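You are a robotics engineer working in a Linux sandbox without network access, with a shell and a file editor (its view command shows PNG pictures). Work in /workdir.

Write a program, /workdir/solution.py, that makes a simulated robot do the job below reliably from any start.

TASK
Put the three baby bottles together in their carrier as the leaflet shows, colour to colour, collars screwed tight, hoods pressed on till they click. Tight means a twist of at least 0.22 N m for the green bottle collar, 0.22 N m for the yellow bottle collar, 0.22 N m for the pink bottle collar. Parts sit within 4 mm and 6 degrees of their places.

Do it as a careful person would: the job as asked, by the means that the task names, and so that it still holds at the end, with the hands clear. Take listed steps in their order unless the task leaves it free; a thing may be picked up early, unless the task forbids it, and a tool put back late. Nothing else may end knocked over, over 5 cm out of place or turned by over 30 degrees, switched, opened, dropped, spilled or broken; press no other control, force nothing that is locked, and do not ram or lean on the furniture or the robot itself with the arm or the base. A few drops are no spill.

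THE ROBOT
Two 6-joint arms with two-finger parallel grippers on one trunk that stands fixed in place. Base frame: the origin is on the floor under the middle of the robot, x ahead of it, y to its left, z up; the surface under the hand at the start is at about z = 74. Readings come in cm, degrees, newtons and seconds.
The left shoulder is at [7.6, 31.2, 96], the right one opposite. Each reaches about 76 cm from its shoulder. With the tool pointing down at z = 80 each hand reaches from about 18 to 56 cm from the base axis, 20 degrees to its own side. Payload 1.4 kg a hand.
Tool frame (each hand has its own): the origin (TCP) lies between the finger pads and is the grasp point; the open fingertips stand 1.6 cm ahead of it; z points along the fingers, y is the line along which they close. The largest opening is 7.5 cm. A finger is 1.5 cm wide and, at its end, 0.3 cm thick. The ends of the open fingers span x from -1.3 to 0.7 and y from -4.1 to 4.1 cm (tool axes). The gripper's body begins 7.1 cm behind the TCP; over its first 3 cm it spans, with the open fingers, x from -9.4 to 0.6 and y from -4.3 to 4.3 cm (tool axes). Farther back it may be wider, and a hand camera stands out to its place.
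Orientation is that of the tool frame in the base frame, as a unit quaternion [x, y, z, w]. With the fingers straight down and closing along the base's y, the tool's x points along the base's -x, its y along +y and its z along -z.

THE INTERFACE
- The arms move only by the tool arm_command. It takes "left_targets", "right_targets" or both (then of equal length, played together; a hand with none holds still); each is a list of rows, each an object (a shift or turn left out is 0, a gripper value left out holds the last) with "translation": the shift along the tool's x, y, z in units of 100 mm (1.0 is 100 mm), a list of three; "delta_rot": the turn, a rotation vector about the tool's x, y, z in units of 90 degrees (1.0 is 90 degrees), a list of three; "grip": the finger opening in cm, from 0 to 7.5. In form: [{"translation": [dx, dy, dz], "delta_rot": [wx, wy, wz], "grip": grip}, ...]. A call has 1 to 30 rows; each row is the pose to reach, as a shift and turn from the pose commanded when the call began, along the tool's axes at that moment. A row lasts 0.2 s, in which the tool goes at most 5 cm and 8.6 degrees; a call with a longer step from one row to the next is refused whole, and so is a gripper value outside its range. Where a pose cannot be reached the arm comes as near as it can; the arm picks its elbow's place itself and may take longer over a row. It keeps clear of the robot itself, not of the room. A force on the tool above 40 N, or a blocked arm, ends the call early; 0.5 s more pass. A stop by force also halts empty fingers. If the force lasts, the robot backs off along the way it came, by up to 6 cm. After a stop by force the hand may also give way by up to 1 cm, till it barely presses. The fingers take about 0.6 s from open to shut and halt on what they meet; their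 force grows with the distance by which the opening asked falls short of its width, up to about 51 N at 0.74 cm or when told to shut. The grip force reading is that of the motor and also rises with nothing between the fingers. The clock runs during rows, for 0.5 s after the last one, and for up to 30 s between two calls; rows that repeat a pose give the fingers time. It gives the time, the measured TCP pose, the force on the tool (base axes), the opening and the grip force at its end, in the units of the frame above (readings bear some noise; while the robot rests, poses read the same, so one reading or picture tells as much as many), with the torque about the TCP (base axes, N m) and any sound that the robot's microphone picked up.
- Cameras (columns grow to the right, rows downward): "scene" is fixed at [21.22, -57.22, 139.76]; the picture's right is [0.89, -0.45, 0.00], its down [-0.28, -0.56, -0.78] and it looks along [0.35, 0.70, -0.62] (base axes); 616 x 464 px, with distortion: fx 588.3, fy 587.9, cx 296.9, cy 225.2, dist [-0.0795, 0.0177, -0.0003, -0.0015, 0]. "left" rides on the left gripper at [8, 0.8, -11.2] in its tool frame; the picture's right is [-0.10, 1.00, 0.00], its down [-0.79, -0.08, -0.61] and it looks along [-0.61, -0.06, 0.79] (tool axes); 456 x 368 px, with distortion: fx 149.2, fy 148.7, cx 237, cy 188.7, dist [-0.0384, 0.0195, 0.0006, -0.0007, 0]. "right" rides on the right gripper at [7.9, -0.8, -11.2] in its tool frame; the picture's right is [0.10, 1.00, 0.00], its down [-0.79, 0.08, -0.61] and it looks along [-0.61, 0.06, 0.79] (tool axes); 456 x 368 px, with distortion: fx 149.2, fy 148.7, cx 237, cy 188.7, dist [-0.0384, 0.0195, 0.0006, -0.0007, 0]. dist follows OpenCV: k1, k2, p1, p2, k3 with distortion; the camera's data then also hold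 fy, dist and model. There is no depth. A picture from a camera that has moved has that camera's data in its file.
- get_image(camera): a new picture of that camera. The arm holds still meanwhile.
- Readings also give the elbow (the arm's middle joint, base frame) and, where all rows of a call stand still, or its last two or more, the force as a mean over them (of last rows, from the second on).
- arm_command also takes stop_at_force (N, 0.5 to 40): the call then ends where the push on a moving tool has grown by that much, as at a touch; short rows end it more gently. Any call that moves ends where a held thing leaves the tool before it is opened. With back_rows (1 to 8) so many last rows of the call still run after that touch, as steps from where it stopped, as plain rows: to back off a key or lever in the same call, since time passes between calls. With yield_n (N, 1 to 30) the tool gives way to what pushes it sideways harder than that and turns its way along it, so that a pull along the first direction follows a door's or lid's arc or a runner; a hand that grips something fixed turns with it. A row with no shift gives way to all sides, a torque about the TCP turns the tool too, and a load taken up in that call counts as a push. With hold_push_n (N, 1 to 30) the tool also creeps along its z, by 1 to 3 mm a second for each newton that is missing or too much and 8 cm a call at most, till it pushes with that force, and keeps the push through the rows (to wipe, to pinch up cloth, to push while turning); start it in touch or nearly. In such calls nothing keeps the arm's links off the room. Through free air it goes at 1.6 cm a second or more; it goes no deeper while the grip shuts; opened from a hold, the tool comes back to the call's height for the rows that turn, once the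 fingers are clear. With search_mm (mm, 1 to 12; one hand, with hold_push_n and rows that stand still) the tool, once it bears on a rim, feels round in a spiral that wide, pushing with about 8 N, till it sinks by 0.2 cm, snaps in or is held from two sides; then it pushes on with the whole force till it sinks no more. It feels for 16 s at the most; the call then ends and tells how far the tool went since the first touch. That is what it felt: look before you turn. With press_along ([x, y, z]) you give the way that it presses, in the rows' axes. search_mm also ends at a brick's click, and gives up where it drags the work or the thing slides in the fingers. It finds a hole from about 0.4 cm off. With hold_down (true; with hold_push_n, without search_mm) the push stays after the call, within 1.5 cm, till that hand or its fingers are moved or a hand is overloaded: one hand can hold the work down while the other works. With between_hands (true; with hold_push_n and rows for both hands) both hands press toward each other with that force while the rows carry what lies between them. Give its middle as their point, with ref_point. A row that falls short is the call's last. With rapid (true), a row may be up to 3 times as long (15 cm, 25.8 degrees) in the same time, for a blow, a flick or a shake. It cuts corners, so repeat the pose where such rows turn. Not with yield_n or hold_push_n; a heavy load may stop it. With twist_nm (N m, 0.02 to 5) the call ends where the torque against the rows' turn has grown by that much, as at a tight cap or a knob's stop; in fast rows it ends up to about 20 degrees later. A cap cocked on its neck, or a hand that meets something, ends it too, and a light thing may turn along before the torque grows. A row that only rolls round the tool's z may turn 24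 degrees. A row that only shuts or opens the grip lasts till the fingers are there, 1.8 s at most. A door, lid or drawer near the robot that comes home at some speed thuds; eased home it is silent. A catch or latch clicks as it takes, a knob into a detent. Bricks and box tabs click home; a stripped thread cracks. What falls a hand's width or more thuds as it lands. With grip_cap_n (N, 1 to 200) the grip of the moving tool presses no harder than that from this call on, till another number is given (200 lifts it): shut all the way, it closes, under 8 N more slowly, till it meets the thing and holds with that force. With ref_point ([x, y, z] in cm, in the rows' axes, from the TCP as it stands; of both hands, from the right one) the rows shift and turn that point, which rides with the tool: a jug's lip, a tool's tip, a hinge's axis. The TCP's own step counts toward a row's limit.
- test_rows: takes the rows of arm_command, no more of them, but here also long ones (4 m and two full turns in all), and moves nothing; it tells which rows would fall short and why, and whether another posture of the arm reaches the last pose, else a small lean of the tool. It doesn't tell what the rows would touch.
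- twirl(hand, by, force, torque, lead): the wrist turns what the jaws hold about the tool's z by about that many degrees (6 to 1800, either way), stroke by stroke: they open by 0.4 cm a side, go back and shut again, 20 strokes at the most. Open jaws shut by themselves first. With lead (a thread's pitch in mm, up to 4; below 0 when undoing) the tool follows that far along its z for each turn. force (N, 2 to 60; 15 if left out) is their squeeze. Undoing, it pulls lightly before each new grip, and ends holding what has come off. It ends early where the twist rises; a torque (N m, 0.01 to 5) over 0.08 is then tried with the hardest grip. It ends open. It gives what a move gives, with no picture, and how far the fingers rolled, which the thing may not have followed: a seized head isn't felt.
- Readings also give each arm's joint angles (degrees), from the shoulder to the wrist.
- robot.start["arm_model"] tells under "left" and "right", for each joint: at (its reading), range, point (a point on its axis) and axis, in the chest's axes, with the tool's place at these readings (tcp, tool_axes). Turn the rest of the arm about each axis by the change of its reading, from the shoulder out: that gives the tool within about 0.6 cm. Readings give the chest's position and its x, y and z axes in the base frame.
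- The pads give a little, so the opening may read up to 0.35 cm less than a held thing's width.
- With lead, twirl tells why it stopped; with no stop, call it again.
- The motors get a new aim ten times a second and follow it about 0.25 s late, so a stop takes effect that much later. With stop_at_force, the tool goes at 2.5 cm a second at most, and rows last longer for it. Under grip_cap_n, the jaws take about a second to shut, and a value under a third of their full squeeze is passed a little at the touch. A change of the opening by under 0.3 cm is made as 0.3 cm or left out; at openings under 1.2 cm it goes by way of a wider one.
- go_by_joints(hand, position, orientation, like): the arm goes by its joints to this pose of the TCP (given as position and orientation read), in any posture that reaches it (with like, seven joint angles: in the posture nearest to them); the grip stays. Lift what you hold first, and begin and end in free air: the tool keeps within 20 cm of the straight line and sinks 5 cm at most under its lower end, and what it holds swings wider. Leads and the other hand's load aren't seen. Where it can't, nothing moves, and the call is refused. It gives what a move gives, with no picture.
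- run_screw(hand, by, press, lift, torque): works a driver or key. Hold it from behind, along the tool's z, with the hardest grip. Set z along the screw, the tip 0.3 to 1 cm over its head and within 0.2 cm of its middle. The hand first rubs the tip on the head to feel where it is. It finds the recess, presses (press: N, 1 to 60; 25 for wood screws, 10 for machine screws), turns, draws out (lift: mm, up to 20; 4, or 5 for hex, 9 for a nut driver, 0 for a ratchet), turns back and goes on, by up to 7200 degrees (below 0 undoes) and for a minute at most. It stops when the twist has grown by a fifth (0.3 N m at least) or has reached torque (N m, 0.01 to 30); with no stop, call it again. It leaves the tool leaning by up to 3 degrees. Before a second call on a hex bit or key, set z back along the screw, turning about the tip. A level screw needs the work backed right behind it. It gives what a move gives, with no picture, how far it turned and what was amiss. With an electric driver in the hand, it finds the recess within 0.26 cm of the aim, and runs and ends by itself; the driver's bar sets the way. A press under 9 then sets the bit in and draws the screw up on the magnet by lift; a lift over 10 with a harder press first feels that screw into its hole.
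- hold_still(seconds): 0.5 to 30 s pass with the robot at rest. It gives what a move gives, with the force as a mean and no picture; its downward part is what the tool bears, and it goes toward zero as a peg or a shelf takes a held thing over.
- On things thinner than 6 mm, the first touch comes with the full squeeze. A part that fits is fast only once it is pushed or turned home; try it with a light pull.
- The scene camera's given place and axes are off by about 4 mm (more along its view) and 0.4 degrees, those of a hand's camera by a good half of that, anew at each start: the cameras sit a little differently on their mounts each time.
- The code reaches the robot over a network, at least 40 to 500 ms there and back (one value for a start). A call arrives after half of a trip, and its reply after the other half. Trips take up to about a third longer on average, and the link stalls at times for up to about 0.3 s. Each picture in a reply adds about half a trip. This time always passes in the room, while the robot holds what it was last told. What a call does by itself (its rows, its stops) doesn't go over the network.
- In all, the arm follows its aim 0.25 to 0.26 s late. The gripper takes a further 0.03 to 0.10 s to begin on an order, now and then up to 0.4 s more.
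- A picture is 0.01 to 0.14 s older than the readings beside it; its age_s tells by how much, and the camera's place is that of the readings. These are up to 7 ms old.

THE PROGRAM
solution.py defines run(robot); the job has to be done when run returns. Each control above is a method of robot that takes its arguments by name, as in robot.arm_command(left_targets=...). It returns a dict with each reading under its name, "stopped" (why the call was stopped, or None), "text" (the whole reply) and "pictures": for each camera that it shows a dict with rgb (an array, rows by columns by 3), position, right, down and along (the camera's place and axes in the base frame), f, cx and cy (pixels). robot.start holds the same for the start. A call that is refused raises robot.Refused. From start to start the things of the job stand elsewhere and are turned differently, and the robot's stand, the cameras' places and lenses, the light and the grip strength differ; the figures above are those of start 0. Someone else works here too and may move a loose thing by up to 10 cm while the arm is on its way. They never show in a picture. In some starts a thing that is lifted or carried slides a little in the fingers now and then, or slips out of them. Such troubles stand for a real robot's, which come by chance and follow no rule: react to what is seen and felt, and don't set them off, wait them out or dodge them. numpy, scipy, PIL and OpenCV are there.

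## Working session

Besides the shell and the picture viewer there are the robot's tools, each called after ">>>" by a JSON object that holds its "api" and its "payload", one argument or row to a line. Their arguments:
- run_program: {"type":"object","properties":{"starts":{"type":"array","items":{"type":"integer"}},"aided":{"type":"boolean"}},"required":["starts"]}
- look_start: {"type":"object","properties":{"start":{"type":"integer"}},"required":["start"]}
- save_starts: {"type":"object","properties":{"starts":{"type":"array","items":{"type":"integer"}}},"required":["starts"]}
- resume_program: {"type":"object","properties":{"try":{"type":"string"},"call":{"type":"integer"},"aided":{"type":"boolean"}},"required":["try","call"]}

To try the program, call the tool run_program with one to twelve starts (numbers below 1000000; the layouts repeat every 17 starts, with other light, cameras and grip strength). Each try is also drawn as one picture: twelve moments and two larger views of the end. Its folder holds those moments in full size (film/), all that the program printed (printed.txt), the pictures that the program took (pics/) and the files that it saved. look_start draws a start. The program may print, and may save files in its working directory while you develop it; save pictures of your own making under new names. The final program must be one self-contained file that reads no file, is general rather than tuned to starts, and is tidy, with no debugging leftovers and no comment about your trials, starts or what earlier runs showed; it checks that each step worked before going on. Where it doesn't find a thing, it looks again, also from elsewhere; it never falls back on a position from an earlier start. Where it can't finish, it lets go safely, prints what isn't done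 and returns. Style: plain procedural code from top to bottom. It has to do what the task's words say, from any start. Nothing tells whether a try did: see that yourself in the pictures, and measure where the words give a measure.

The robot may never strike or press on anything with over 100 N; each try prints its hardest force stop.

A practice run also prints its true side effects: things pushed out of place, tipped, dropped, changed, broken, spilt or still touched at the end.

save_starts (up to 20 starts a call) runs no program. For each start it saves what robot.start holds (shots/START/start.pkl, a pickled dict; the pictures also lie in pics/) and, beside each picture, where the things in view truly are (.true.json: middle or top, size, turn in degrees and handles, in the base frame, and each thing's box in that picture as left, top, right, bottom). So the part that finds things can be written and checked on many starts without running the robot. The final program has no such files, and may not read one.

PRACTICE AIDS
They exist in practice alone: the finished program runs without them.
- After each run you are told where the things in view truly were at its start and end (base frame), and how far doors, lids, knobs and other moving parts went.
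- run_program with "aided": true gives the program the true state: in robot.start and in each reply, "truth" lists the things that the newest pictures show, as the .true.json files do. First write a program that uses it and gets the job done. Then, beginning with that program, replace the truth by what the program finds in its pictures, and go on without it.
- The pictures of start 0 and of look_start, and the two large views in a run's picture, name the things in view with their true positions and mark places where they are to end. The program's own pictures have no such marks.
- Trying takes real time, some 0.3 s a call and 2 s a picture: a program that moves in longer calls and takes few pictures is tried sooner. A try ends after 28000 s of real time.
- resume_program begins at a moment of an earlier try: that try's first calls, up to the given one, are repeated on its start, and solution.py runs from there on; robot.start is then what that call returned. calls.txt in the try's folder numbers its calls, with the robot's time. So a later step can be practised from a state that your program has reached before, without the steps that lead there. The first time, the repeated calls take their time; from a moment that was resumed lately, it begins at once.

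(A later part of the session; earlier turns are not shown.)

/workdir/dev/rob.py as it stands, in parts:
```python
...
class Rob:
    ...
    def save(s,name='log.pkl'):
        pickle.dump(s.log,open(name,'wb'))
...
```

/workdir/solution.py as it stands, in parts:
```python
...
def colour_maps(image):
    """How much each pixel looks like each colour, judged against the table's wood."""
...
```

```bash
cd /workdir; cat dev/replay.py; ls shots | head -50; cat src/c_vis.py
```

```text
"""replay a logged run against a program file and compare the commands"""
import sys,importlib.util; sys.path.insert(0,'/workdir/dev')
from ana import *
run,path=sys.argv[1:3]; R=load(run); start=R.dir.split('start')[-1]
spec=importlib.util.spec_from_file_location('sol',path); sol=importlib.util.module_from_spec(spec); spec.loader.exec_module(sol)
class Fake:
    Refused=type('Refused',(Exception,),{}); n=0; worst=0
    start=pickle.load(open(f'/workdir/shots/{start}/start.pkl','rb'))
    def get_image(s,camera):
        s.n+=1; assert R.calls[s.n]['call'][:2]==('get_image',{'camera':camera}),s.n; return reply(R,s.n)
    def arm_command(s,**k):
        s.n+=1; name,old,_=R.calls[s.n]['call']; assert name=='arm_command' and old.keys()==k.keys(),s.n
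        for key in k:
            if key.endswith('targets'):
                assert len(k[key])==len(old[key]),s.n
                for a,b in zip(k[key],old[key]):
                    assert a.keys()==b.keys()
                    for f in a: s.worst=max(s.worst,np.abs(np.subtract(a[f],b[f])).max())
            else: assert k[key]==old[key]
        return R.calls[s.n]
f=Fake(); sol.run(f); print(run,'calls',f.n,'of',len(R.calls),'worst difference',f.worst)
0
1
10
11
12
13
14
15
16
2
27
3
32
4
5
6
7
8
9
# ---------------------------------------------------------------- pictures

def colour_maps(image):
    """How much each pixel looks like each colour, judged against the table's wood."""
    smooth = cv2.GaussianBlur(image, (0, 0), .6)
    logs = np.log(smooth + 8)
    red, blue = logs[..., 0] - logs[..., 1], logs[..., 2] - logs[..., 1]
    wood = (red > .1) & (red < .55) & (blue < -.22) & (blue > -.7) & (smooth[..., 1] > 60)
    if wood.sum() < 100:
        wood[:] = True
    red, blue = red - np.median(red[wood]), blue - np.median(blue[wood])
    light = smooth.max(-1) / max(np.median(smooth[wood][:, 1]), 1)
    lit = ramp(light, .2, .35)
    maps = {
        'green': ramp(-red, .28, .5) * ramp(blue + .35 * red, -.05, -.2) * lit,
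        'pink': ramp(blue + .5 * red, .28, .45) * ramp(red, -.14, 0) * ramp(blue, .12, .3) * lit,
        'yellow': ramp(-blue - .6 * red, .15, .42) * ramp(red, -.42, -.3) * ramp(light, .3, .5),
        'blue': ramp(blue - red, .64, .98) * ramp(blue + .2 * red, .23, .4) * lit,
        'white': ramp(blue - red, .15, .34) * ramp(np.hypot(red + .16, blue - .29), .36, .24) * ramp(light, .62, .85),
        'dark': ramp(light, .72, .58) * ramp(np.hypot(red + .18, blue - .33), .3, .2),
        'wood': ramp(np.hypot(red - .03, blue + .03), .2, .14) * ramp(light, .55, .7),
    }
    maps['plain'] = (1 - sum(maps[name] for name in COLOURS + ('blue', 'wood'))).clip(0)
    maps['shade'] = np.dstack([.6 * logs.mean(-1), 1.2 * red, 1.2 * blue])
    return {name: values.astype(np.float32) for name, values in maps.items()}


def project(picture, points):
    """Pixels of points; those far off the camera's axis land outside the picture."""
    local = (points - picture.eye) @ picture.axes
    depth = np.maximum(local[..., 2], .05 * np.abs(local).sum(-1) + 1e-6)
    x, y = local[..., 0] / depth, local[..., 1] / depth
    k1, k2, p1, p2, k3 = picture.distortion
    r2 = x * x + y * y
    gain = 1 + np.minimum(r2, 4) * (k1 + np.minimum(r2, 4) * (k2 + np.minimum(r2, 4) * k3))
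    return picture.centre + picture.focal * np.stack([x * gain + 2 * p1 * x * y + p2 * (r2 + 2 * x * x),
                                                      y * gain + 2 * p2 * x * y + p1 * (r2 + 2 * y * y)], -1)


def sample(image, pixels):
    """Interpolated values at a row or a grid of pixels; zero outside the picture."""
    if not pixels.size:
        return np.zeros(pixels.shape[:-1] + image.shape[2:])
    grid = np.ascontiguousarray(pixels, np.float32).reshape(len(pixels), -1, 2)
    return cv2.remap(image, grid, None, cv2.INTER_LINEAR).reshape(pixels.shape[:-1] + image.shape[2:])


def robot_bodies(job, camera):
    """Corner points of the robot's convex bodies, but for the camera that is looking."""
    bodies = [block_points(np.array([(-8, 15.5, -42, 42, 84), (-8, 15.5, -42, 42, 87)], float), 99)]
    for hand, arm in job.arms.items():
        position, frame = tool_pose(job, hand)
        blocks = hand_blocks(arm.opening)[:-1 if hand == camera else None]
        bodies += [position + block_points(block, 99) @ frame.T for block in blocks]
        places = forward(hand, arm.q)[2]
        for start, end in zip(places[1:4], places[2:5]):
            bodies.append(np.vstack([place + 4.5 * np.vstack([EYE, -EYE]) for place in (start, end)]))
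    return bodies


def free_depth(job, picture):
    """For each pixel, how far one sees before the robot or something big and dark is in the way."""
    height, width = picture.image.shape[:2]
    pixels = np.stack(np.meshgrid(np.arange(1, width, 3.), np.arange(1, height, 3.)), -1)
    flat = cv2.undistortPoints(((pixels - picture.centre) / picture.focal).reshape(-1, 1, 2), EYE, picture.distortion)
    rays = unit(np.c_[flat[:, 0], np.ones(len(flat))] @ picture.axes.T).astype(np.float32)
    depth = np.full(len(rays), 999, np.float32)
    for corners in robot_bodies(job, picture.hand):
        planes = np.unique(ConvexHull(corners - picture.eye).equations.round(4), axis=0).astype(np.float32)
        slope = planes[:, :3] @ rays.T + 1e-9
        crossing = -planes[:, 3:] / slope
        enter, leave = np.where(slope < 0, crossing, 0).max(0), np.where(slope > 0, crossing, 999).min(0)
        depth = np.where((enter > 0) & (enter < leave), np.minimum(depth, enter), depth)
    depth = cv2.resize(depth.reshape(pixels.shape[:2]), None, fx=3, fy=3, interpolation=cv2.INTER_NEAREST)
    depth = cv2.copyMakeBorder(depth, 0, 3, 0, 3, cv2.BORDER_REPLICATE)[:height, :width]
    patches = ndimage.label(cv2.morphologyEx(picture.maps['dark'], cv2.MORPH_OPEN, np.ones((5, 5))) > .5)[0]
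    depth[(patches > 0) & (np.bincount(patches.ravel())[patches] > 2500)] = 0
    return cv2.erode(depth, np.ones((5, 5)), borderValue=0)


def take_picture(job, camera):
    shot = job.robot.get_image(camera=camera)['pictures'][camera]
    left, _, right = np.linalg.svd(np.array([shot['right'], shot['down'], shot['along']], float).T)
    image = shot['rgb'].astype(np.float32)
    picture = Record(hand=camera if camera in SIDE else None, slots=job.cameras[camera], image=image,
                     maps=colour_maps(image), given=(np.array(shot['position'], float), left @ right),
                     focal=np.array([shot['f'], shot['fy']]), centre=np.array([shot['cx'], shot['cy']]),
                     distortion=np.array(shot['dist'], float))
    picture.eye, picture.axes, _ = camera_pose(job, picture)
    picture.depth = free_depth(job, picture)
    return picture


def in_view(picture, points):
    return sample(picture.depth, project(picture, points)) > np.linalg.norm(points - picture.eye, axis=-1)


# ---------------------------------------------------------------- outlines

# By how many pixels a whole outline may be found shifted (two ways) or swollen.
OUTLINE_SPREAD = np.array([.17, .17, .45])
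# Corners of the outline that the end of a wide open finger shows to its camera, in the tool frame.
FINGERTIP = np.array([(-2, 3.82, 0), (-.56, 3.82, 1.6), (.52, 3.82, 1.6), (.52, 4.11, 1.6), (.52, 4.38, 0)])


def ray_hits(profile, foot, axis, eye, points):
    """How far each ray from the eye through a point runs till it meets a round body."""
    rays, start = unit(points - eye), eye - foot
    rise = rays @ axis + 1e-9
    across, off = rays - np.outer(rise, axis), start - (start @ axis) * axis
    a, b, c = (across ** 2).sum(1) + 1e-9, across @ off, off @ off
    root = np.sqrt(np.maximum(b * b - a * (c - profile[:, 0].max() ** 2), 0))
    ends = (profile[[0, -1], 1, None] - start @ axis) / rise
    near, far = np.maximum((-b - root) / a, ends.min(0)).clip(0), np.minimum((root - b) / a, ends.max(0))
    hit, distance = far > near, np.full(len(points), np.inf)
    t = near[hit, None] + (far - near)[hit, None] * np.linspace(.01, .99, 24)
    radius = np.interp(start @ axis + rise[hit, None] * t, profile[1:-1, 1], profile[1:-1, 0])
    distance[hit] = np.where(c + 2 * b[hit, None] * t + a[hit, None] * t * t < radius ** 2, t, np.inf).min(1)
    return distance


def arc(radius, height, start, end, sense, spacing):
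    """Outline rows (radius, height, bearing, tangent) along part of a circle."""
    count = int(round((end - start) * radius / spacing))
    return [(radius, height, start + (end - start) * (i + .5) / count, 0, 0, sense) for i in range(count)]


def outline(kind, foot, axis, eye, spacing):
    """Points on the edges of a part's colour as seen from the eye, their normals out of the colour,
    and which of them lie on the rim of its bore."""
    profile = PROFILE[kind]
    axes = frame_about(axis, np.cross(axis, unit(eye - foot)))
    out, _, above = view = (eye - foot) @ axes
    step = np.diff(profile, axis=0)
    facing = profile[:-1, 0] * step[:, 1] + step[:, 0] * (above - profile[:-1, 1])
    facing /= np.maximum(step[:, 1], 1e-6) * (out + 1e-6)
    limb = np.arccos(np.clip(facing, -1, 1))
    rows, last = [], len(step) - (kind == 'bottle')
    for i in range(last):
        count = max(1, int(round(np.hypot(*step[i]) / spacing))) * (abs(facing[i]) < 1)
        rows += [(*(profile[i] + step[i] * (k + .5) / count), limb[i], *unit(step[i]), 0) for k in range(count)]
        if i + 1 < last:
            rows += arc(*profile[i + 1], limb[i], limb[i + 1], 1, min(spacing, profile[i + 1, 0] / 3))
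    outer, top = len(rows), profile[-1, 1]
    if kind == 'bottle' and out > 3.5:
        rows += arc(BORE[kind], top, 0, .85 * limb[-2], -1, spacing)
    if kind == 'collar' and above > top + .25 * out:
        rows += arc(BORE[kind], top, 0, 1.5, -1, spacing)
    if kind == 'ring':
        rows += arc(BORE[kind], top, 0, 1.3, -1, spacing)
    if kind == 'ring' and above > .5 * out:
        rows += arc(BORE[kind], profile[0, 1], 1.9, np.pi, -1, spacing)
    radius, height, bearing, outward, upward, around = np.reshape(rows, (-1, 6)).T
    cos, sin = np.cos(bearing), np.sin(bearing)
    points = np.c_[radius * cos, radius * sin, height]
    normals = unit(np.cross(points - view, np.c_[outward * cos - around * sin, outward * sin + around * cos, upward]))
    inner = np.arange(len(rows)) >= outer
    keep = np.isinf(ray_hits(profile, 0 * UP, UP, view, points + .08 * normals)) | inner
    if kind == 'vent' and axis[2] > .7:  # low down, the stand hides it
        keep &= foot[2] + height > TABLE + 6.2
    points, normals = (np.vstack([half[keep], half[keep] * [1, -1, 1]]) @ axes.T for half in (points, normals))
    return foot + points, normals, np.tile(inner[keep], 2)


def point_spacing(picture, place):
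    return max(.2, 2 * np.linalg.norm(place - picture.eye) / picture.focal[0])


def unhidden(picture, pieces, points, inner, colour, own=None):
    """Which points neither lie behind another piece nor blend with one of their colour."""
    clear, distance = np.ones(len(points), bool), np.linalg.norm(points - picture.eye, axis=1)
    middle = unit((points - picture.eye).sum(0))
    for piece in pieces:
        offset = piece.foot + 4 * piece.axis - picture.eye
        if piece is not own and np.linalg.norm(offset - (offset @ middle) * middle) < 12:
            rays = piece.foot, piece.axis, picture.eye, points
            clear &= ray_hits(SOLID[piece.kind] * [1.06, 1], *rays) > distance
            if piece.colour == colour:
                clear &= np.isinf(ray_hits(PROFILE[piece.kind] * [1.06, 1], *rays)) | inner
    return clear


def pieces_at(part, foot, axes):
    """The single pieces of a part at this pose; a partly built bottle has several."""
    _, across, axis = axes.T
    return [Record(part=part, kind=kind, colour=colour, foot=foot + lift * axis, axis=axis, across=across)
            for kind, (colour, lift) in part.pieces.items()]


def pieces_of(job, parts):
    return [piece for part in parts for piece in pieces_at(part, *part_pose(job, part))]


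def find_edges(picture, colour, points, normals, reach):
    """Pixels from each point to the colour's edge along its normal, how clear that edge is, and its way."""
    pixels = project(picture, points)
    way = (project(picture, points + .02 * normals) - pixels) / .02
    scale = np.linalg.norm(way, axis=1)
    way /= scale[:, None]
    steps = np.arange(-reach, reach + .01, .5)
    lines = pixels[:, None] + np.arange(-reach - 2, reach + 2.01, .5)[:, None] * way[:, None]

    def sides(name):
        values = ndimage.uniform_filter1d(sample(picture.maps[name], lines), 4, axis=1, origin=-2)
        return values[:, :-8], values[:, 5:-3]

    drop = np.subtract(*sides(colour))
    if colour == 'white':  # in shadow or before something white, only a step in shade is left of its edge
        contrast = np.linalg.norm(np.subtract(*sides('shade')), axis=-1)
        drop = sides('plain')[0] * (1 - np.exp(-contrast / .1)) * (.7 + .3 * drop.clip(0))
    best = np.argmax(drop * (1 - .4 * (steps / reach) ** 2), 1)
    offset = steps[best]
    for _ in range(2):
        across = offset[:, None] + np.arange(-2.25, 2.3, .5)
        shades = sample(picture.image, pixels[:, None] + across[..., None] * way[:, None])
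        inside, outside = shades[:, :2].mean(1), shades[:, -2:].mean(1)
        grey = unit(inside + outside)
        contrast = inside - outside - .7 * grey * ((inside - outside) * grey).sum(1, keepdims=True)
        whole = np.maximum(((inside - outside) * contrast).sum(1), 1)
        share = ((shades[:, 2:-2] - outside[:, None]) * contrast[:, None]).sum(2) / whole[:, None]
        offset = offset + np.clip((share.clip(-.15, 1.15).sum(1) - 3) / 2, -1, 1)
    clarity = ramp(drop[np.arange(len(best)), best], .25, .55) * ramp(np.linalg.norm(contrast, axis=1), 4, 14)
    return offset, clarity, way, scale


def measure_piece(job, picture, pieces, piece, twists, reach):
    """Edge offsets of one piece and how they depend on the unknowns, or None if it is out of view."""
    spine = piece.foot + np.outer(PROFILE[piece.kind][:, 1], piece.axis)
    if not in_view(picture, spine + 2 * np.vstack([EYE, -EYE])[:, None]).any():
        return None
    spacing = point_spacing(picture, piece.foot)
    points, normals, inner = outline(piece.kind, piece.foot, piece.axis, picture.eye, spacing)
    sideways = (points - piece.foot) @ piece.across
    points = points - np.outer(sideways * job.mean[piece.part.slots[5]], piece.across)
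    shown = in_view(picture, points)
    shown &= unhidden(picture, pieces, points, inner & (piece.kind != 'ring'), piece.colour, piece)
    if piece.kind in ('collar', 'hood') and angle_between(unit(picture.eye - piece.foot), piece.axis) > 36:
        shown &= (points - piece.foot) @ piece.axis < PROFILE[piece.kind][-1, 1] - .05  # seen aslant, the top shines
    if shown.sum() < 5:
        return None
    points, normals, sideways = points[shown], normals[shown], sideways[shown]
    offset, clarity, way, scale = find_edges(picture, piece.colour, points, normals, reach)
    rows = scale[:, None] * (np.c_[normals, np.cross(points, normals)] @ twists)
    rows[:, piece.part.slots[5]] = -scale * sideways * (normals @ piece.across)
    rows[:, picture.slots[6]] = piece.colour != 'white'
    offset -= rows[:, picture.slots[6]] * job.mean[picture.slots[6]]
    return Record(piece=piece, rows=rows, offset=offset, clarity=clarity, bias=np.c_[way, np.ones(len(way))])


def measure_finger(job, picture, side, twists, reach):
    """The same for a wide open finger in its own camera's picture; it tells how that camera is mounted."""
    if not picture.hand or job.arms[picture.hand].opening < OPEN - .1:
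        return None
    position, frame = tool_pose(job, picture.hand)
    corners = position + FINGERTIP * [1, side, 1] @ frame.T
    points = np.linspace(corners[:-1], corners[1:], 9)[1::2]
    normals = side * unit(np.cross(np.diff(corners, axis=0), points - picture.eye))
    points, normals = points.reshape(-1, 3), normals.reshape(-1, 3)
    offset, clarity, way, scale = find_edges(picture, 'dark', points, normals, min(reach, 9))
    rows = scale[:, None] * (np.c_[normals, np.cross(points, normals)] @ twists)
    return Record(piece=None, rows=rows, offset=offset, clarity=clarity, bias=np.c_[way, np.ones(len(way))])


def pixel_doubt(job, picture, part, twists):
    """By about how many pixels the part may lie off its expected place in the picture."""
    foot, axes = part_pose(job, part)
    middle = foot + 3 * axes[:, 2]
    rows = (twists[:3] + np.cross(twists[3:].T, middle).T) * picture.focal[0] / np.linalg.norm(middle - picture.eye)
    return np.sqrt(np.trace(rows @ job.cov @ rows.T))


def weigh(sightings, change, tolerance):
    """What the sightings tell about the unknowns, as an information matrix and a pull. Edges count
    for little where, with this change of the estimate, they lie farther off than the tolerance."""
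    information, pull = np.zeros((len(change), len(change))), np.zeros(len(change))
    for seen in sightings:
        misfit = (seen.offset - seen.rows @ change) / tolerance
        weight = (seen.clarity / (1 + misfit ** 2) / (.25 * max(1, len(misfit) / 30)))[:, None]
        used = np.flatnonzero(seen.rows.any(0))
        rows = np.c_[seen.rows[:, used], seen.offset]
        shared = seen.bias.T @ (rows * weight)
        firmness = seen.bias.T @ (seen.bias * weight) + np.diag(OUTLINE_SPREAD ** -2)
        block = rows.T @ (rows * weight) - shared.T @ np.linalg.solve(firmness, shared)
        information[np.ix_(used, used)] += block[:-1, :-1]
        pull[used] += block[:-1, -1]
    return information, pull


def track(job, picture, widest=14, guess=0):
    """Correct the estimate by a picture, from coarse to fine; tells each part how it was seen."""
    parts = [part for part in job.parts if part.known and not part.doubted]
    start, information, sightings = job.mean.copy(), 0 * job.cov, []
    job.mean, identity = start + guess, np.eye(len(start))
    for reach in [level for level in (14, 9, 6, 4, 3, 2) if level <= widest]:
        picture.eye, picture.axes, camera_twists = camera_pose(job, picture)
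        twists = {part: part_twists(job, part) - camera_twists for part in parts}
        needs = {part: max(3, 2.5 * pixel_doubt(job, picture, part, twists[part])) for part in parts}
        if reach > 1.6 * max(needs.values(), default=0):
            continue
        pieces, reaches = pieces_of(job, parts), {part: min(reach, np.ceil(need)) for part, need in needs.items()}
        sightings = [measure_piece(job, picture, pieces, piece, twists[piece.part], reaches[piece.part])
                     for piece in pieces if piece.kind != 'ring' or len(piece.part.pieces) == 1]
        finger_twists = tool_twists(job, picture.hand) - camera_twists
        sightings += [measure_finger(job, picture, side, finger_twists, reach) for side in (-1, 1)]
        sightings, change = [seen for seen in sightings if seen], 0 * start
        for strictness in range(2, 6):
            information, pull = weigh(sightings, change, max(.6, reach / strictness))
            change = np.linalg.solve(identity + job.cov @ information, job.cov @ pull + start - job.mean)
        job.mean += change
    cov = np.linalg.solve(identity + job.cov @ information, job.cov)
    job.cov = (cov + cov.T) / 2
    picture.eye, picture.axes, _ = camera_pose(job, picture)
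    for part in job.parts:
        own = [seen for seen in sightings
               if seen.piece and seen.piece.part is part and seen.piece.colour == part.colour]
        matches = np.concatenate([[]] + [seen.clarity * (abs(seen.offset - seen.rows @ change) < 1.1) for seen in own])
        part.shown, part.fit = len(matches), matches.sum() / max(len(matches), 1)


# ---------------------------------------------------------------- finding parts

GRID_STEP, CELL = .4, 10
GRID = np.stack(np.meshgrid(np.arange(14, 78, GRID_STEP), np.arange(-56, 68, GRID_STEP), indexing='ij'), -1)


def template_scores(picture, pieces, part, height, axes, wanted):
    """How well a part would match the picture with its middle over each wanted spot, and that view's weight."""
    axis, colour, half = axes[:, 2], picture.maps[part.colour], PROFILE[part.kind][1:-1, 1].mean()
    middles = np.dstack([GRID, np.full(GRID.shape[:2], height + half * axis[2])])
    feet, rays = middles - half * axis, middles - picture.eye
    weights = ramp(picture.focal[0] / np.linalg.norm(rays, axis=-1), 1.2, 5) * in_view(picture, middles)
    if part.kind == 'bottle':  # seen from its top, it shows hardly any colour
        weights *= ramp(unit(rays) @ axis, -.97, -.8)
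    widened = cv2.dilate(colour, np.ones((31, 31) if part.kind == 'ring' else (9, 9)))
    wanted = wanted & (sample(widened, project(picture, middles)) > .5) & (weights > 0)
    scores = np.zeros(GRID.shape[:2])
    for corner in np.unique(np.argwhere(wanted) // CELL, axis=0) * CELL:
        spots = tuple((corner + np.argwhere(wanted[corner[0]:corner[0] + CELL, corner[1]:corner[1] + CELL])).T)
        centre = feet[spots].mean(0)
        spacing, own, edges = 1.5 * point_spacing(picture, centre), pieces_at(part, centre, axes), []
        for piece in own:
            if piece.colour == part.colour:
                points, normals, inner = outline(piece.kind, piece.foot, axis, picture.eye, spacing)
                shown = unhidden(picture, own, points, inner, part.colour, piece)
                edges.append((points[shown], normals[shown], inner[shown]))
        points, normals, inner = map(np.concatenate, zip(*edges))
        if len(points) < 6:
            continue
        shown = unhidden(picture, pieces, points, inner, part.colour)
        points = points + (feet[spots] - centre)[:, None]
        shown = shown & in_view(picture, points)
        margin = max(.3, .5 * spacing) * normals
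        inside, outside = (sample(colour, project(picture, points + sense * margin)) for sense in (-1, 1))
        scores[spots] = (inside * (1 - outside) * shown).sum(1) / np.maximum(shown.sum(1), .6 * len(normals))
        weights[spots] *= shown.mean(1) ** 2
        if part.kind == 'hood':  # unlike a collar, it has no hole
            dome = feet[spots][:, None] + np.outer([2, 2.6, 3.3], axis)
            scores[spots] *= .5 + .5 * sample(colour, project(picture, dome)).min(1)
        if list(part.pieces) == ['bottle']:  # its top end is a bare neck
            neck = feet[spots][:, None] + np.outer([10.3, 11], axis)
            scores[spots] *= .5 + .5 * sample(picture.maps['plain'], project(picture, neck)).max(1)
    return scores, weights


def attitudes(job, part):
    """The heights of its foot and the axes with which a part is sought."""
    found = [(part.rest, EYE)]
    if part.doubted and part.kind in LYING and part not in job.targets.values():
        found += [(TABLE + LYING[part.kind][0], lying_axes(part.kind, yaw)) for yaw in range(0, 360, 15)]
    return found


def part_scores(job, part, pictures, pieces, free):
    """How well a part matches all pictures in each of its attitudes at each free spot."""
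    scores = []
    for height, axes in attitudes(job, part):
        views = [template_scores(picture, pieces, part, height, axes, free) for picture in pictures]
        total = np.maximum(sum(weight for _, weight in views), .4)
        scores.append(sum(score * weight for score, weight in views) / total)
    return np.array(scores, np.float32)


def find(job, parts, pictures, threshold, near=None):
    """Search the table for these parts; those of one colour share its best spots out. Returns the poses found."""
    def within(place, distance):
        return np.linalg.norm(GRID - place[:2], axis=-1) < distance

    others = [part for part in job.parts if part.known and not part.doubted and part not in parts]
    pieces, found = pieces_of(job, others), {}
    free = job.room[(*(GRID - ROOM_CORNER[:2]).astype(int).transpose(2, 0, 1), 2)] > 0
    if near is not None:
        free &= within(near, 14)
    for colour in COLOURS + ('blue', 'white'):
        if colour == 'white':  # the carrier and the leaflet are white as well
            threshold = max(threshold, .6)
        for part in others:
            if not part.hand:
                free &= ~within(part_pose(job, part)[0], 4.6 + (colour == 'white') if 'ring' in part.pieces else 3)
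        group = [part for part in parts if part.colour == colour]
        alike = {(part.kind, part.doubted): part for part in group}
        alike = {key: part_scores(job, part, pictures, pieces, free) for key, part in alike.items()}
        scores, zones = [alike[part.kind, part.doubted] for part in group], []
        left = np.max([0 * free] + [score.max(0) for score in scores], 0)
        while left.max() > threshold and len(zones) < 8:
            zones.append(within(GRID[np.unravel_index(left.argmax(), left.shape)], 3.5) & (left > 0))
            left[zones[-1]] = 0
        table = np.reshape([[score[:, zone].max() for zone in zones] for score in scores], (len(group), len(zones)))
        for i, j in zip(*linear_sum_assignment(table * (table > threshold), maximize=True)):
            if table[i, j] > threshold:
                attitude, *spot = np.unravel_index((scores[i] * zones[j]).argmax(), scores[i].shape)
                (height, axes), middle = attitudes(job, group[i])[attitude], GRID[tuple(spot)]
                found[group[i]] = np.r_[middle - PROFILE[group[i].kind][1:-1, 1].mean() * axes[:2, 2], height], axes
                free &= ~within(middle, 3.5)
    return found
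```

```bash
cd /workdir; cat > /tmp/ym.py <<'E'
import sys,importlib.util,numpy as np,cv2
spec=importlib.util.spec_from_file_location('sol','/workdir/solution.py'); sol=importlib.util.module_from_spec(spec); spec.loader.exec_module(sol)
from PIL import Image
rows=[]
for n in ['460','486','511','563']:
    im=np.array(Image.open(f'runs/057_start1003/pics/{n}_left.png').convert('RGB')).astype(np.float32)
    m=sol.colour_maps(im)
    a=im[55:215,170:310]; b=np.dstack([m['yellow'][55:215,170:310]*255]*3)
    rows.append(np.vstack([a,b]))
out=cv2.resize(np.hstack(rows),None,fx=3,fy=3,interpolation=cv2.INTER_NEAREST).astype(np.uint8)
Image.fromarray(out).save('/tmp/ym.png')
E
python3 /tmp/ym.py; sed -n 440,470p runs/057_start1003/calls.txt | cut -c1-160; cat src/f_look.py
```

```text
440 932.6 s get_image
441 935.7 s arm_command
442 936.1 s get_image
443 945.4 s arm_command
444 950.0 s arm_command
445 950.4 s get_image
446 951.1 s get_image
447 952.8 s arm_command
448 957.4 s arm_command
449 959.4 s arm_command
450 959.8 s get_image
451 962.0 s arm_command
452 962.4 s get_image
453 965.8 s arm_command
454 966.1 s get_image
455 970.1 s arm_command
456 970.5 s get_image
457 973.4 s arm_command
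458 973.8 s get_image
459 978.2 s arm_command
460 980.2 s arm_command
461 980.6 s get_image
462 983.8 s arm_command
463 984.2 s get_image
464 988.1 s arm_command
465 988.5 s get_image
466 991.4 s arm_command
467 991.8 s get_image
468 1000.1 s arm_command
469 1004.7 s arm_command
470 1005.1 s get_image
# ---------------------------------------------------------------- keeping watch

# Two rounds of poses, given as PARKED is, from which a hand's camera overlooks the table.
ROUNDS = ([PARKED, (36, 34, 100, 5, 22), (41, 10, 100, -15, 20), (29, 12, 100, -25, 0)],
          [(28, 32, 99, -10, 0), (42, 24, 99, -10, 30), (40, 2, 99, -35, 25), (27, 2, 99, -40, 5)])
DRIFT = np.array([.01, .01, 0, 0, 0])


def fits(part, bar):
    """Whether enough of a part's outline was to be seen in the last picture, and this share of it matched."""
    return part.shown >= 10 and part.fit >= bar


def misfits(part, bar):
    return part.shown >= 10 and part.fit < bar


def doubt(job, part):
    """Note that a part has to be sought; whatever is in the carrier goes with it."""
    part.doubted = True
    if part in job.targets.values():
        for other in job.parts:
            other.doubted |= other.over is not None or other in job.targets.values()


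def swing(job, part, angle):
    """Turn a held part in the fingers, about the line along which they close."""
    pivot, rotation = part.origin + part.grip.height * part.frame[:, 2], turn([0, angle, 0])
    part.origin, part.frame = pivot + rotation @ (part.origin - pivot), rotation @ part.frame


def follow(job, part, picture, before):
    """Seek a part that is not where it was expected, first close by and then farther off.
    `before` is the estimate without this picture; it is returned with what was changed in it."""
    kept, fields, fit = (job.mean, job.cov), [dict(vars(other)) for other in job.parts], part.fit
    in_carrier, place = part in job.targets.values(), part_pose(job, part)[0]
    if in_carrier and any(fits(target, .6) for target in job.targets.values()):
        return before
    for guess in (0, 30, -30, 60, -60) if part.hand and part.kind != 'teat' else (0, 'afar')[:1 + (not part.hand)]:
        if guess == 'afar':
            pose = find(job, [part], [picture], .62, place).get(part)
            if pose and in_carrier and np.linalg.norm(pose[0] - place) > 1.5:
                doubt(job, part)
            if not pose or in_carrier:
                break
        job.mean, job.cov = before[0].copy(), before[1].copy()
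        if guess == 'afar':
            put_at(job, part, *pose, .2)
        elif in_carrier:
            shake_carrier(job, .7)
        else:
            if guess:
                swing(job, part, guess)
            shake(job, part, part.play)
        widened = job.mean.copy(), job.cov.copy()
        track(job, picture)
        if fits(part, max(.7 if guess else .5, fit + .25)):
            return widened
        job.mean, job.cov = kept
        for other, values in zip(job.parts, fields):
            vars(other).update(values)
    return before


def lock_on(job, picture):
    """Track a picture. While it is unsure where the camera points, several guesses at that are tried;
    if none makes most outlines match, the picture is passed over."""
    mean, cov, rows = job.mean, job.cov, np.degrees(camera_pose(job, picture)[2][3:])
    variances, ways = np.linalg.eigh(rows @ cov @ rows.T)
    if variances.max() < 1:
        track(job, picture)
        return
    steps = 1.5 * (np.argwhere(np.ones((5, 5, 5))) - 2)
    for step in sorted(steps, key=np.linalg.norm)[:57]:
        track(job, picture, guess=cov @ rows.T @ ways @ (step / np.sqrt(variances)))
        if sum(part.shown * (part.fit - .6) for part in job.parts) >= 0:
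            return
        job.mean, job.cov = mean, cov
    for part in job.parts:
        part.shown = 0


def look(job, camera):
    """Take a picture and correct the estimate by it."""
    picture = take_picture(job, camera)
    for part in job.parts:
        shake(job, part, part.play / 18 if part.hand else DRIFT)
    before = job.mean.copy(), job.cov.copy()
    lock_on(job, picture)
    for part in job.parts:
        bar = .7 if part.hand and part.kind == 'vent' else .42
        if misfits(part, bar) and not part.doubted and part.hand in (None, camera):
            before = follow(job, part, picture, before)
    for part in job.parts:
        part.seen |= fits(part, .3)
    picture.eye, picture.axes, _ = camera_pose(job, picture)
    return picture


def review(job, pictures):
    """Go through earlier pictures again, each with its readings, and with what is known by now."""
    for reply, picture in pictures:
        read(job, reply)
        track(job, picture)


def survey(job):
    """Look the table over with all cameras, and find afresh what is in doubt and all that might be
    taken for it. Returns the pictures."""
    colours = {part.colour for part in job.parts if part.doubted} & set(COLOURS)
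    wanted = [part for part in job.parts if part.doubted or not part.known
              or part.colour in colours and not (part.hand or part.over or part in job.targets.values())]
    views, pictures = ROUNDS[job.surveys % 2], []
    job.surveys += 1
    for hand in SIDE:
        park(job, hand)
    for camera, view in [('scene', None)] + [(hand, view) for hand in SIDE for view in views]:
        if view:
            travel(job, camera, *view_pose(camera, *view))
        picture = look(job, camera)
        pictures.append((job.reply, picture))
        plain = find(job, [part for part in wanted if not part.known and not part.doubted], [picture], .75)
        for part, pose in plain.items():
            put_at(job, part, *pose, 3)
        if plain:
            track(job, picture, 4)
    review(job, pictures)
    found = find(job, wanted, [picture for _, picture in pictures], .35)
    for part in wanted:
        part.doubted = part not in found
        if part in found:
            put_at(job, part, *found[part], .2)
    review(job, pictures)
    return [picture for _, picture in pictures]
```

View /tmp/ym.png

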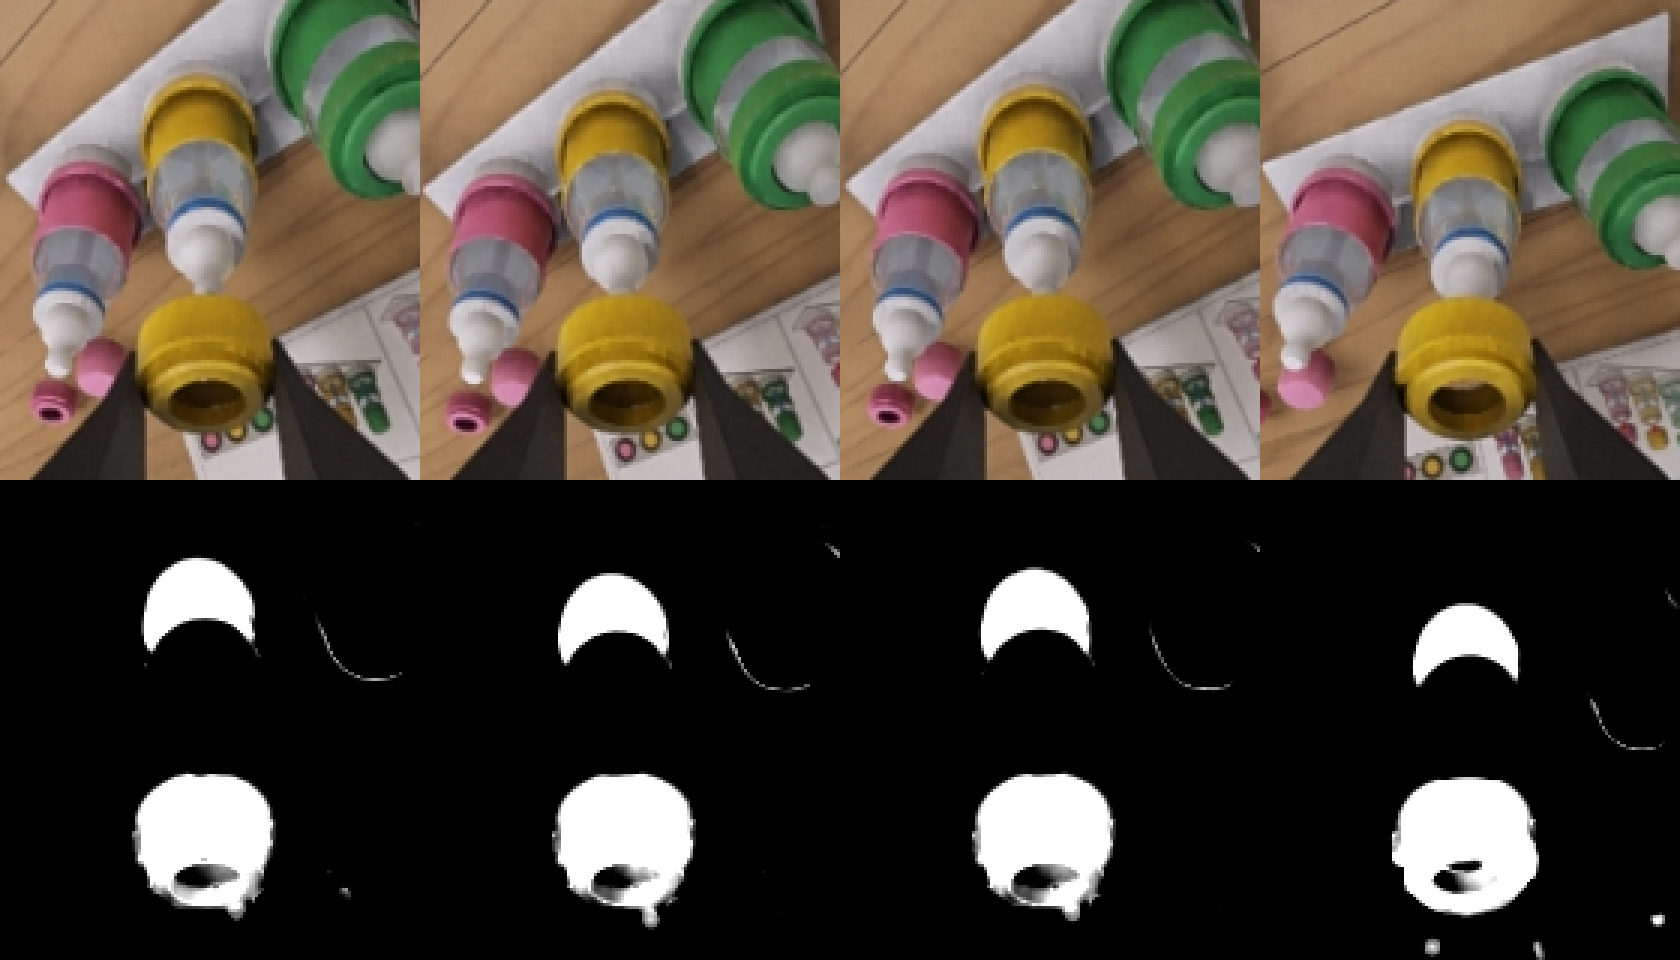

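```bash
cd /workdir; ls runs/057_start1003 runs/057_start1003/pics | head -20; cat runs/057_start1003/pics/460_left.json; cat dev/sol_dev.py; cat dev/wrap.py
```

```text
runs/057_start1003:
calls.txt
film
film.png
pics
printed.txt
solution.py

runs/057_start1003/pics:
000_left.json
000_left.png
000_right.json
000_right.png
000_scene.json
000_scene.png
004_scene.json
004_scene.png
006_left.json
006_left.png
009_left.json
{"position": [37.83, 22.56, 103.22], "right": [0.6033, 0.7968, 0.0352], "down": [0.447, -0.3744, 0.8124], "along": [0.6605, -0.4745, -0.582], "f": 149.2, "cx": 237.0, "cy": 188.7, "fy": 148.7, "dist": [-0.0384, 0.0195, 0.0006, -0.0007, 0], "model": "radial", "age_s": 0.021}import sys; sys.path.insert(0,'/workdir/dev')
from wrap import run
"""development wrapper: logs every call, and traces the program's functions"""
import sys,time,pickle,copy,traceback,os; sys.path.insert(0,'/workdir/dev')
import numpy as np, prog
from prog import Record
import vis1
np.set_printoptions(precision=2,suppress=True,linewidth=220)
LOG=[]; ST=Record(job=None,truth=[],n=0,ctx=[],pic=None)
OUT=open('trace.txt','w')
def say(*a):
    print(ST.n,*a,file=OUT); OUT.flush()
class Proxy:
    def __init__(s,r): s.r=r; s.start=r.start; s.Refused=r.Refused
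    def __getattr__(s,name):
        def f(**k):
            rep=getattr(s.r,name)(**k); ST.n+=1
            if rep.get('truth') is not None and name=='get_image': ST.truth=rep['truth']
            e={a:b for a,b in rep.items() if a!='pictures'}; e['call']=(name,k,ST.n); e['ctx']=list(ST.ctx)
            if ST.job is not None: e['aim']={h:a.aim.copy() for h,a in ST.job.arms.items()}
            e['pictures']={c:{a:b for a,b in p.items() if a!='rgb'} for c,p in rep['pictures'].items()}
            LOG.append(e)
            if rep.get('heard'): say('HEARD',rep['heard'])
            if name=='arm_command':
                h='left' if 'left_targets' in k else 'right'
                if rep['stopped'] or 'reach' in rep['text']: say('TEXT',[x for x in rep['text'].split('\n') if not x.startswith(('time_s','left_','right_','chest'))])
            return rep
        return f
def snap(job):
    r=job.robot; job.robot=None; room=job.room; job.room=None
    try: return pickle.dumps(job)
    finally: job.robot=r; job.room=room
def tobj(kind,col,foot):
    T=[t for t in ST.truth if t['name'].split()[-1].replace('tube','vent')==kind and (kind in('vent','teat') or t['name'].startswith(col))]
    if kind=='ring':
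        T=[o for o in vis1.truth_objs(ST.truth) if o['kind']=='ring' and o['col']==col]
        return (T[0]['base'],0) if T else None
    if not T: return None
    t=min(T,key=lambda t:np.linalg.norm(np.array(t['centre'])-foot)); return np.array(t['centre']),t['tilt']
HALF={'ring':0,'bottle':5.6,'vent':4.5,'teat':2.075,'collar':1.3,'hood':2.0}
def centre(job,p):
    f,a=prog.part_pose(job,p); return f+HALF[p.kind]*a[:,2],prog.angle_between(a[:,2],prog.UP)
def hook(name,pre=None,post=None,ctx=True):
    f=getattr(prog,name)
    def g(job,*a,**k):
        ST.job=job
        if pre: pre(job,*a,**k)
        if ctx: ST.ctx.append(name)
        try: r=f(job,*a,**k)
        except RuntimeError as e:
            if name in('bring_on','screw','press_hood','recover','move_aside','find_everything','stand_back'): say('TROUBLE',e)
            raise
        finally:
            if ctx: ST.ctx.pop()
        if post: post(r,job,*a,**k)
        return r
    setattr(prog,name,g)
ST.focus=[]
def pre_look(job,cam): LOG.append({'snap':snap(job),'cam':cam,'n':ST.n+1})
def post_look(pic,job,cam):
    LOG.append({'after':snap(job),'cam':cam,'n':ST.n,'pose':(pic.eye,pic.axes),'focus':[int(p.slots[0]) for p in ST.focus]})
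    out=[];E=[]
    for p in ST.focus:
        if not p.known: continue
        c,tl=centre(job,p); t=tobj(p.kind,p.colour,c)
        out.append(f'{p.kind}{"*" if p.hand else ""} {p.shown}/{p.fit:.2f} tilt {tl:.1f}'+(f'/{t[1]} e{c-t[0]}' if t else '')); E.append(c-t[0] if t else None)
    if len(E)==2 and all(e is not None for e in E): out.append(f'REL {E[0]-E[1]}')
    if len(ST.focus)==2 and 'insert' in ST.ctx and ST.focus[0].kind in prog.SEAT: out.append(f'off {prog.part_pose(job,ST.focus[0])[0]-prog.seat_pose(job,ST.focus[0].kind,ST.focus[1])[0]}')
    st=[f'{p.kind[0]}{p.colour[0]}:{p.shown}/{p.fit:.1f}' for p in job.parts if prog.misfits(p,.42)]
    say('  look',cam,' | '.join(out),*(['stray']+st if st else []))
def focus(*p): ST.focus=list(p)
def lean_of(hold): return round(float(np.degrees(np.arctan2(-hold[1][0],-hold[1][2]))))
def pose_str(f,a): return f'{f}'+('' if prog.is_upright(a) else f' lying {np.degrees(np.arctan2(a[1,2],a[0,2])):.0f}')
DROP={}
def drop_hook(job,part):
    """forced drop: carry the part to a free spot and open the fingers there"""
    todo=DROP.get(part.kind)
    if not todo or getattr(part,'dropped',0): return
    part.dropped=1
    height,tilt=todo.pop(0); hand=part.hand
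    if height is None: return
    h0=prog.actual_hold(job,part)
    for tilt,spot in [(t,s) for t in (tilt,-tilt,.7*tilt,-.7*tilt,0) for s in prog.free_spots(job,part,3)]:
        hold=(h0[0],prog.turn([0,tilt,0])@h0[1])
        st=prog.cheapest(prog.stances(job,hand,hold,spot+height*prog.UP,prog.EYE,7.5,prog.obstacles(job),3).values())
        if st: break
    say('FORCED DROP',part.kind,spot,height,tilt)
    prog.travel(job,hand,*prog.pose_for(hold,spot+height*prog.UP,prog.EYE,st.yaw)); prog.set_fingers(job,hand,7.5); job.robot.hold_still(seconds=2)
    job.robot.get_image(camera=hand); say(' LANDED',tobj(part.kind,part.colour,spot))
    raise RuntimeError('forced drop')
def install():
    hook('look',pre_look,post_look,False)
    def pre_bring(j,p): say('FIT',p.colour,p.kind,'->',p.target.colour,'try',p.tries,'t',j.reply['time_s'],'cpu',round(time.process_time()))
    hook('bring_on',pre_bring)
    hook('plan_grip',None,lambda r,j,p,*a:say(' plan',r.stance.hand,'lean',lean_of(r.stance.hold),'yaw',r.stance.yaw,'way',r.stance.way,'cost',round(r.cost,1),'at',pose_str(*prog.part_pose(j,p)),'detour',[pose_str(*d) for d in r.detour]))
    hook('pick',lambda j,p,s:focus(p),lambda r,j,p,s:(say(' picked',j.arms[s.stance.hand].opening),p.hand and drop_hook(j,p)))
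    hook('insert',lambda j,p:(focus(p,p.target),say(' insert')))
    hook('set_down',lambda j,p:(focus(p),say(' set_down')))
    hook('screw',lambda j,b:(focus(b),say('SCREW',b.colour)),lambda r,j,b:say(' TIGHT at',b.turned,np.array(b.twists[-5:]),'base',np.median(b.twists[:12])))
    hook('plan_stroke',None,lambda r,j,b:say(' stroke',r.hand,'lean',lean_of(r.hold),'yaw',r.yaw,'span',r.span,'cost',round(r.cost,1)))
    hook('press_hood',lambda j,b:(focus(b),say('PRESS',b.colour)))
    hook('next_part',lambda j,kind:(say('STEP',kind),LOG.append({'step':snap(j),'n':ST.n,'what':kind})),None,False)
    hook('move_aside',lambda j,p:say('ASIDE',p.colour,p.kind)); hook('recover'); hook('travel'); hook('let_go'); hook('find_everything'); hook('stand_back')
    hook('back_out',lambda j,h:say(' back_out',h)); hook('note_slip',lambda j,p:say(' SLIP',p.kind,prog.part_pose(j,p)[0]))
    hook('doubt',lambda j,p:say(' DOUBT',p.colour,p.kind),None,False)
    def pre_survey(j): focus(); ST.sought=[p for p in j.parts if p.doubted or not p.known]
    def post_survey(r,j):
        for p in ST.sought:
            c,tl=centre(j,p) if p.known else (np.zeros(3),0); t=tobj(p.kind,p.colour,c)
            if len(ST.sought)<10 or p.doubted: say('  sought',p.colour,p.kind,'LOST' if p.doubted else pose_str(*prog.part_pose(j,p)),'centre',c,'true',t)
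        say('SURVEY',[(p.kind[0]+p.colour[0],round(float(getattr(p,'score',0)),2)) for p in ST.sought])
    hook('survey',pre_survey,post_survey)
    hook('settle'); hook('lower',None,lambda r,j,h,*a:say('  lower reached',round(r,2),'F',j.arms[h].force))
    def post_cmd(r,job,h,*a,**k):
        LOG[-1]['tool']=prog.tool_pose(job,h); LOG[-1]['q']=job.arms[h].q.copy(); LOG[-1]['hand']=h
        if ST.ctx[-1:] in(['screw'],['press_hood']): say('   F',job.arms[h].force,'T',job.arms[h].torque,'op',job.arms[h].opening,'p',prog.tool_pose(job,h)[0])
    hook('command',None,post_cmd,False)
def finish():
    say('END cpu',round(time.process_time())); LOG.append({'room':ST.job.room}); pickle.dump(LOG,open('log.pkl','wb'))
def run(robot,steps=None):
    install()
    if steps:
        co=prog.carry_out
        def carry_out(job,kind):
            if kind in steps: co(job,kind)
        prog.carry_out=carry_out
    try: prog.run(Proxy(robot))
    except Exception: say(traceback.format_exc()); print(traceback.format_exc()[-900:])
    finally: finish()

def resume(robot,run_dir,n,last=None):
    import glob
    install(); L=pickle.load(open(sorted(glob.glob(f'/workdir/runs/{run_dir}*'))[0]+'/log.pkl','rb'))
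    l=[l for l in L if 'step' in l and l['n']==n][-1]; job=pickle.loads(l['step']); job.room=L[-1]['room']; job.robot=Proxy(robot); ST.n=n; ST.job=job
    for p in job.parts: vars(p).setdefault('grip',prog.GRIP.get(p.kind)); vars(p).setdefault('offers',0)
    try:
        for k in prog.STEPS[prog.STEPS.index(l['what']):prog.STEPS.index(last)+1 if last else None]: prog.carry_out(job,k)
        prog.attempt(job,prog.stand_back); print('all done')
    except Exception: say(traceback.format_exc()); print(traceback.format_exc()[-900:])
    finally: finish()
```

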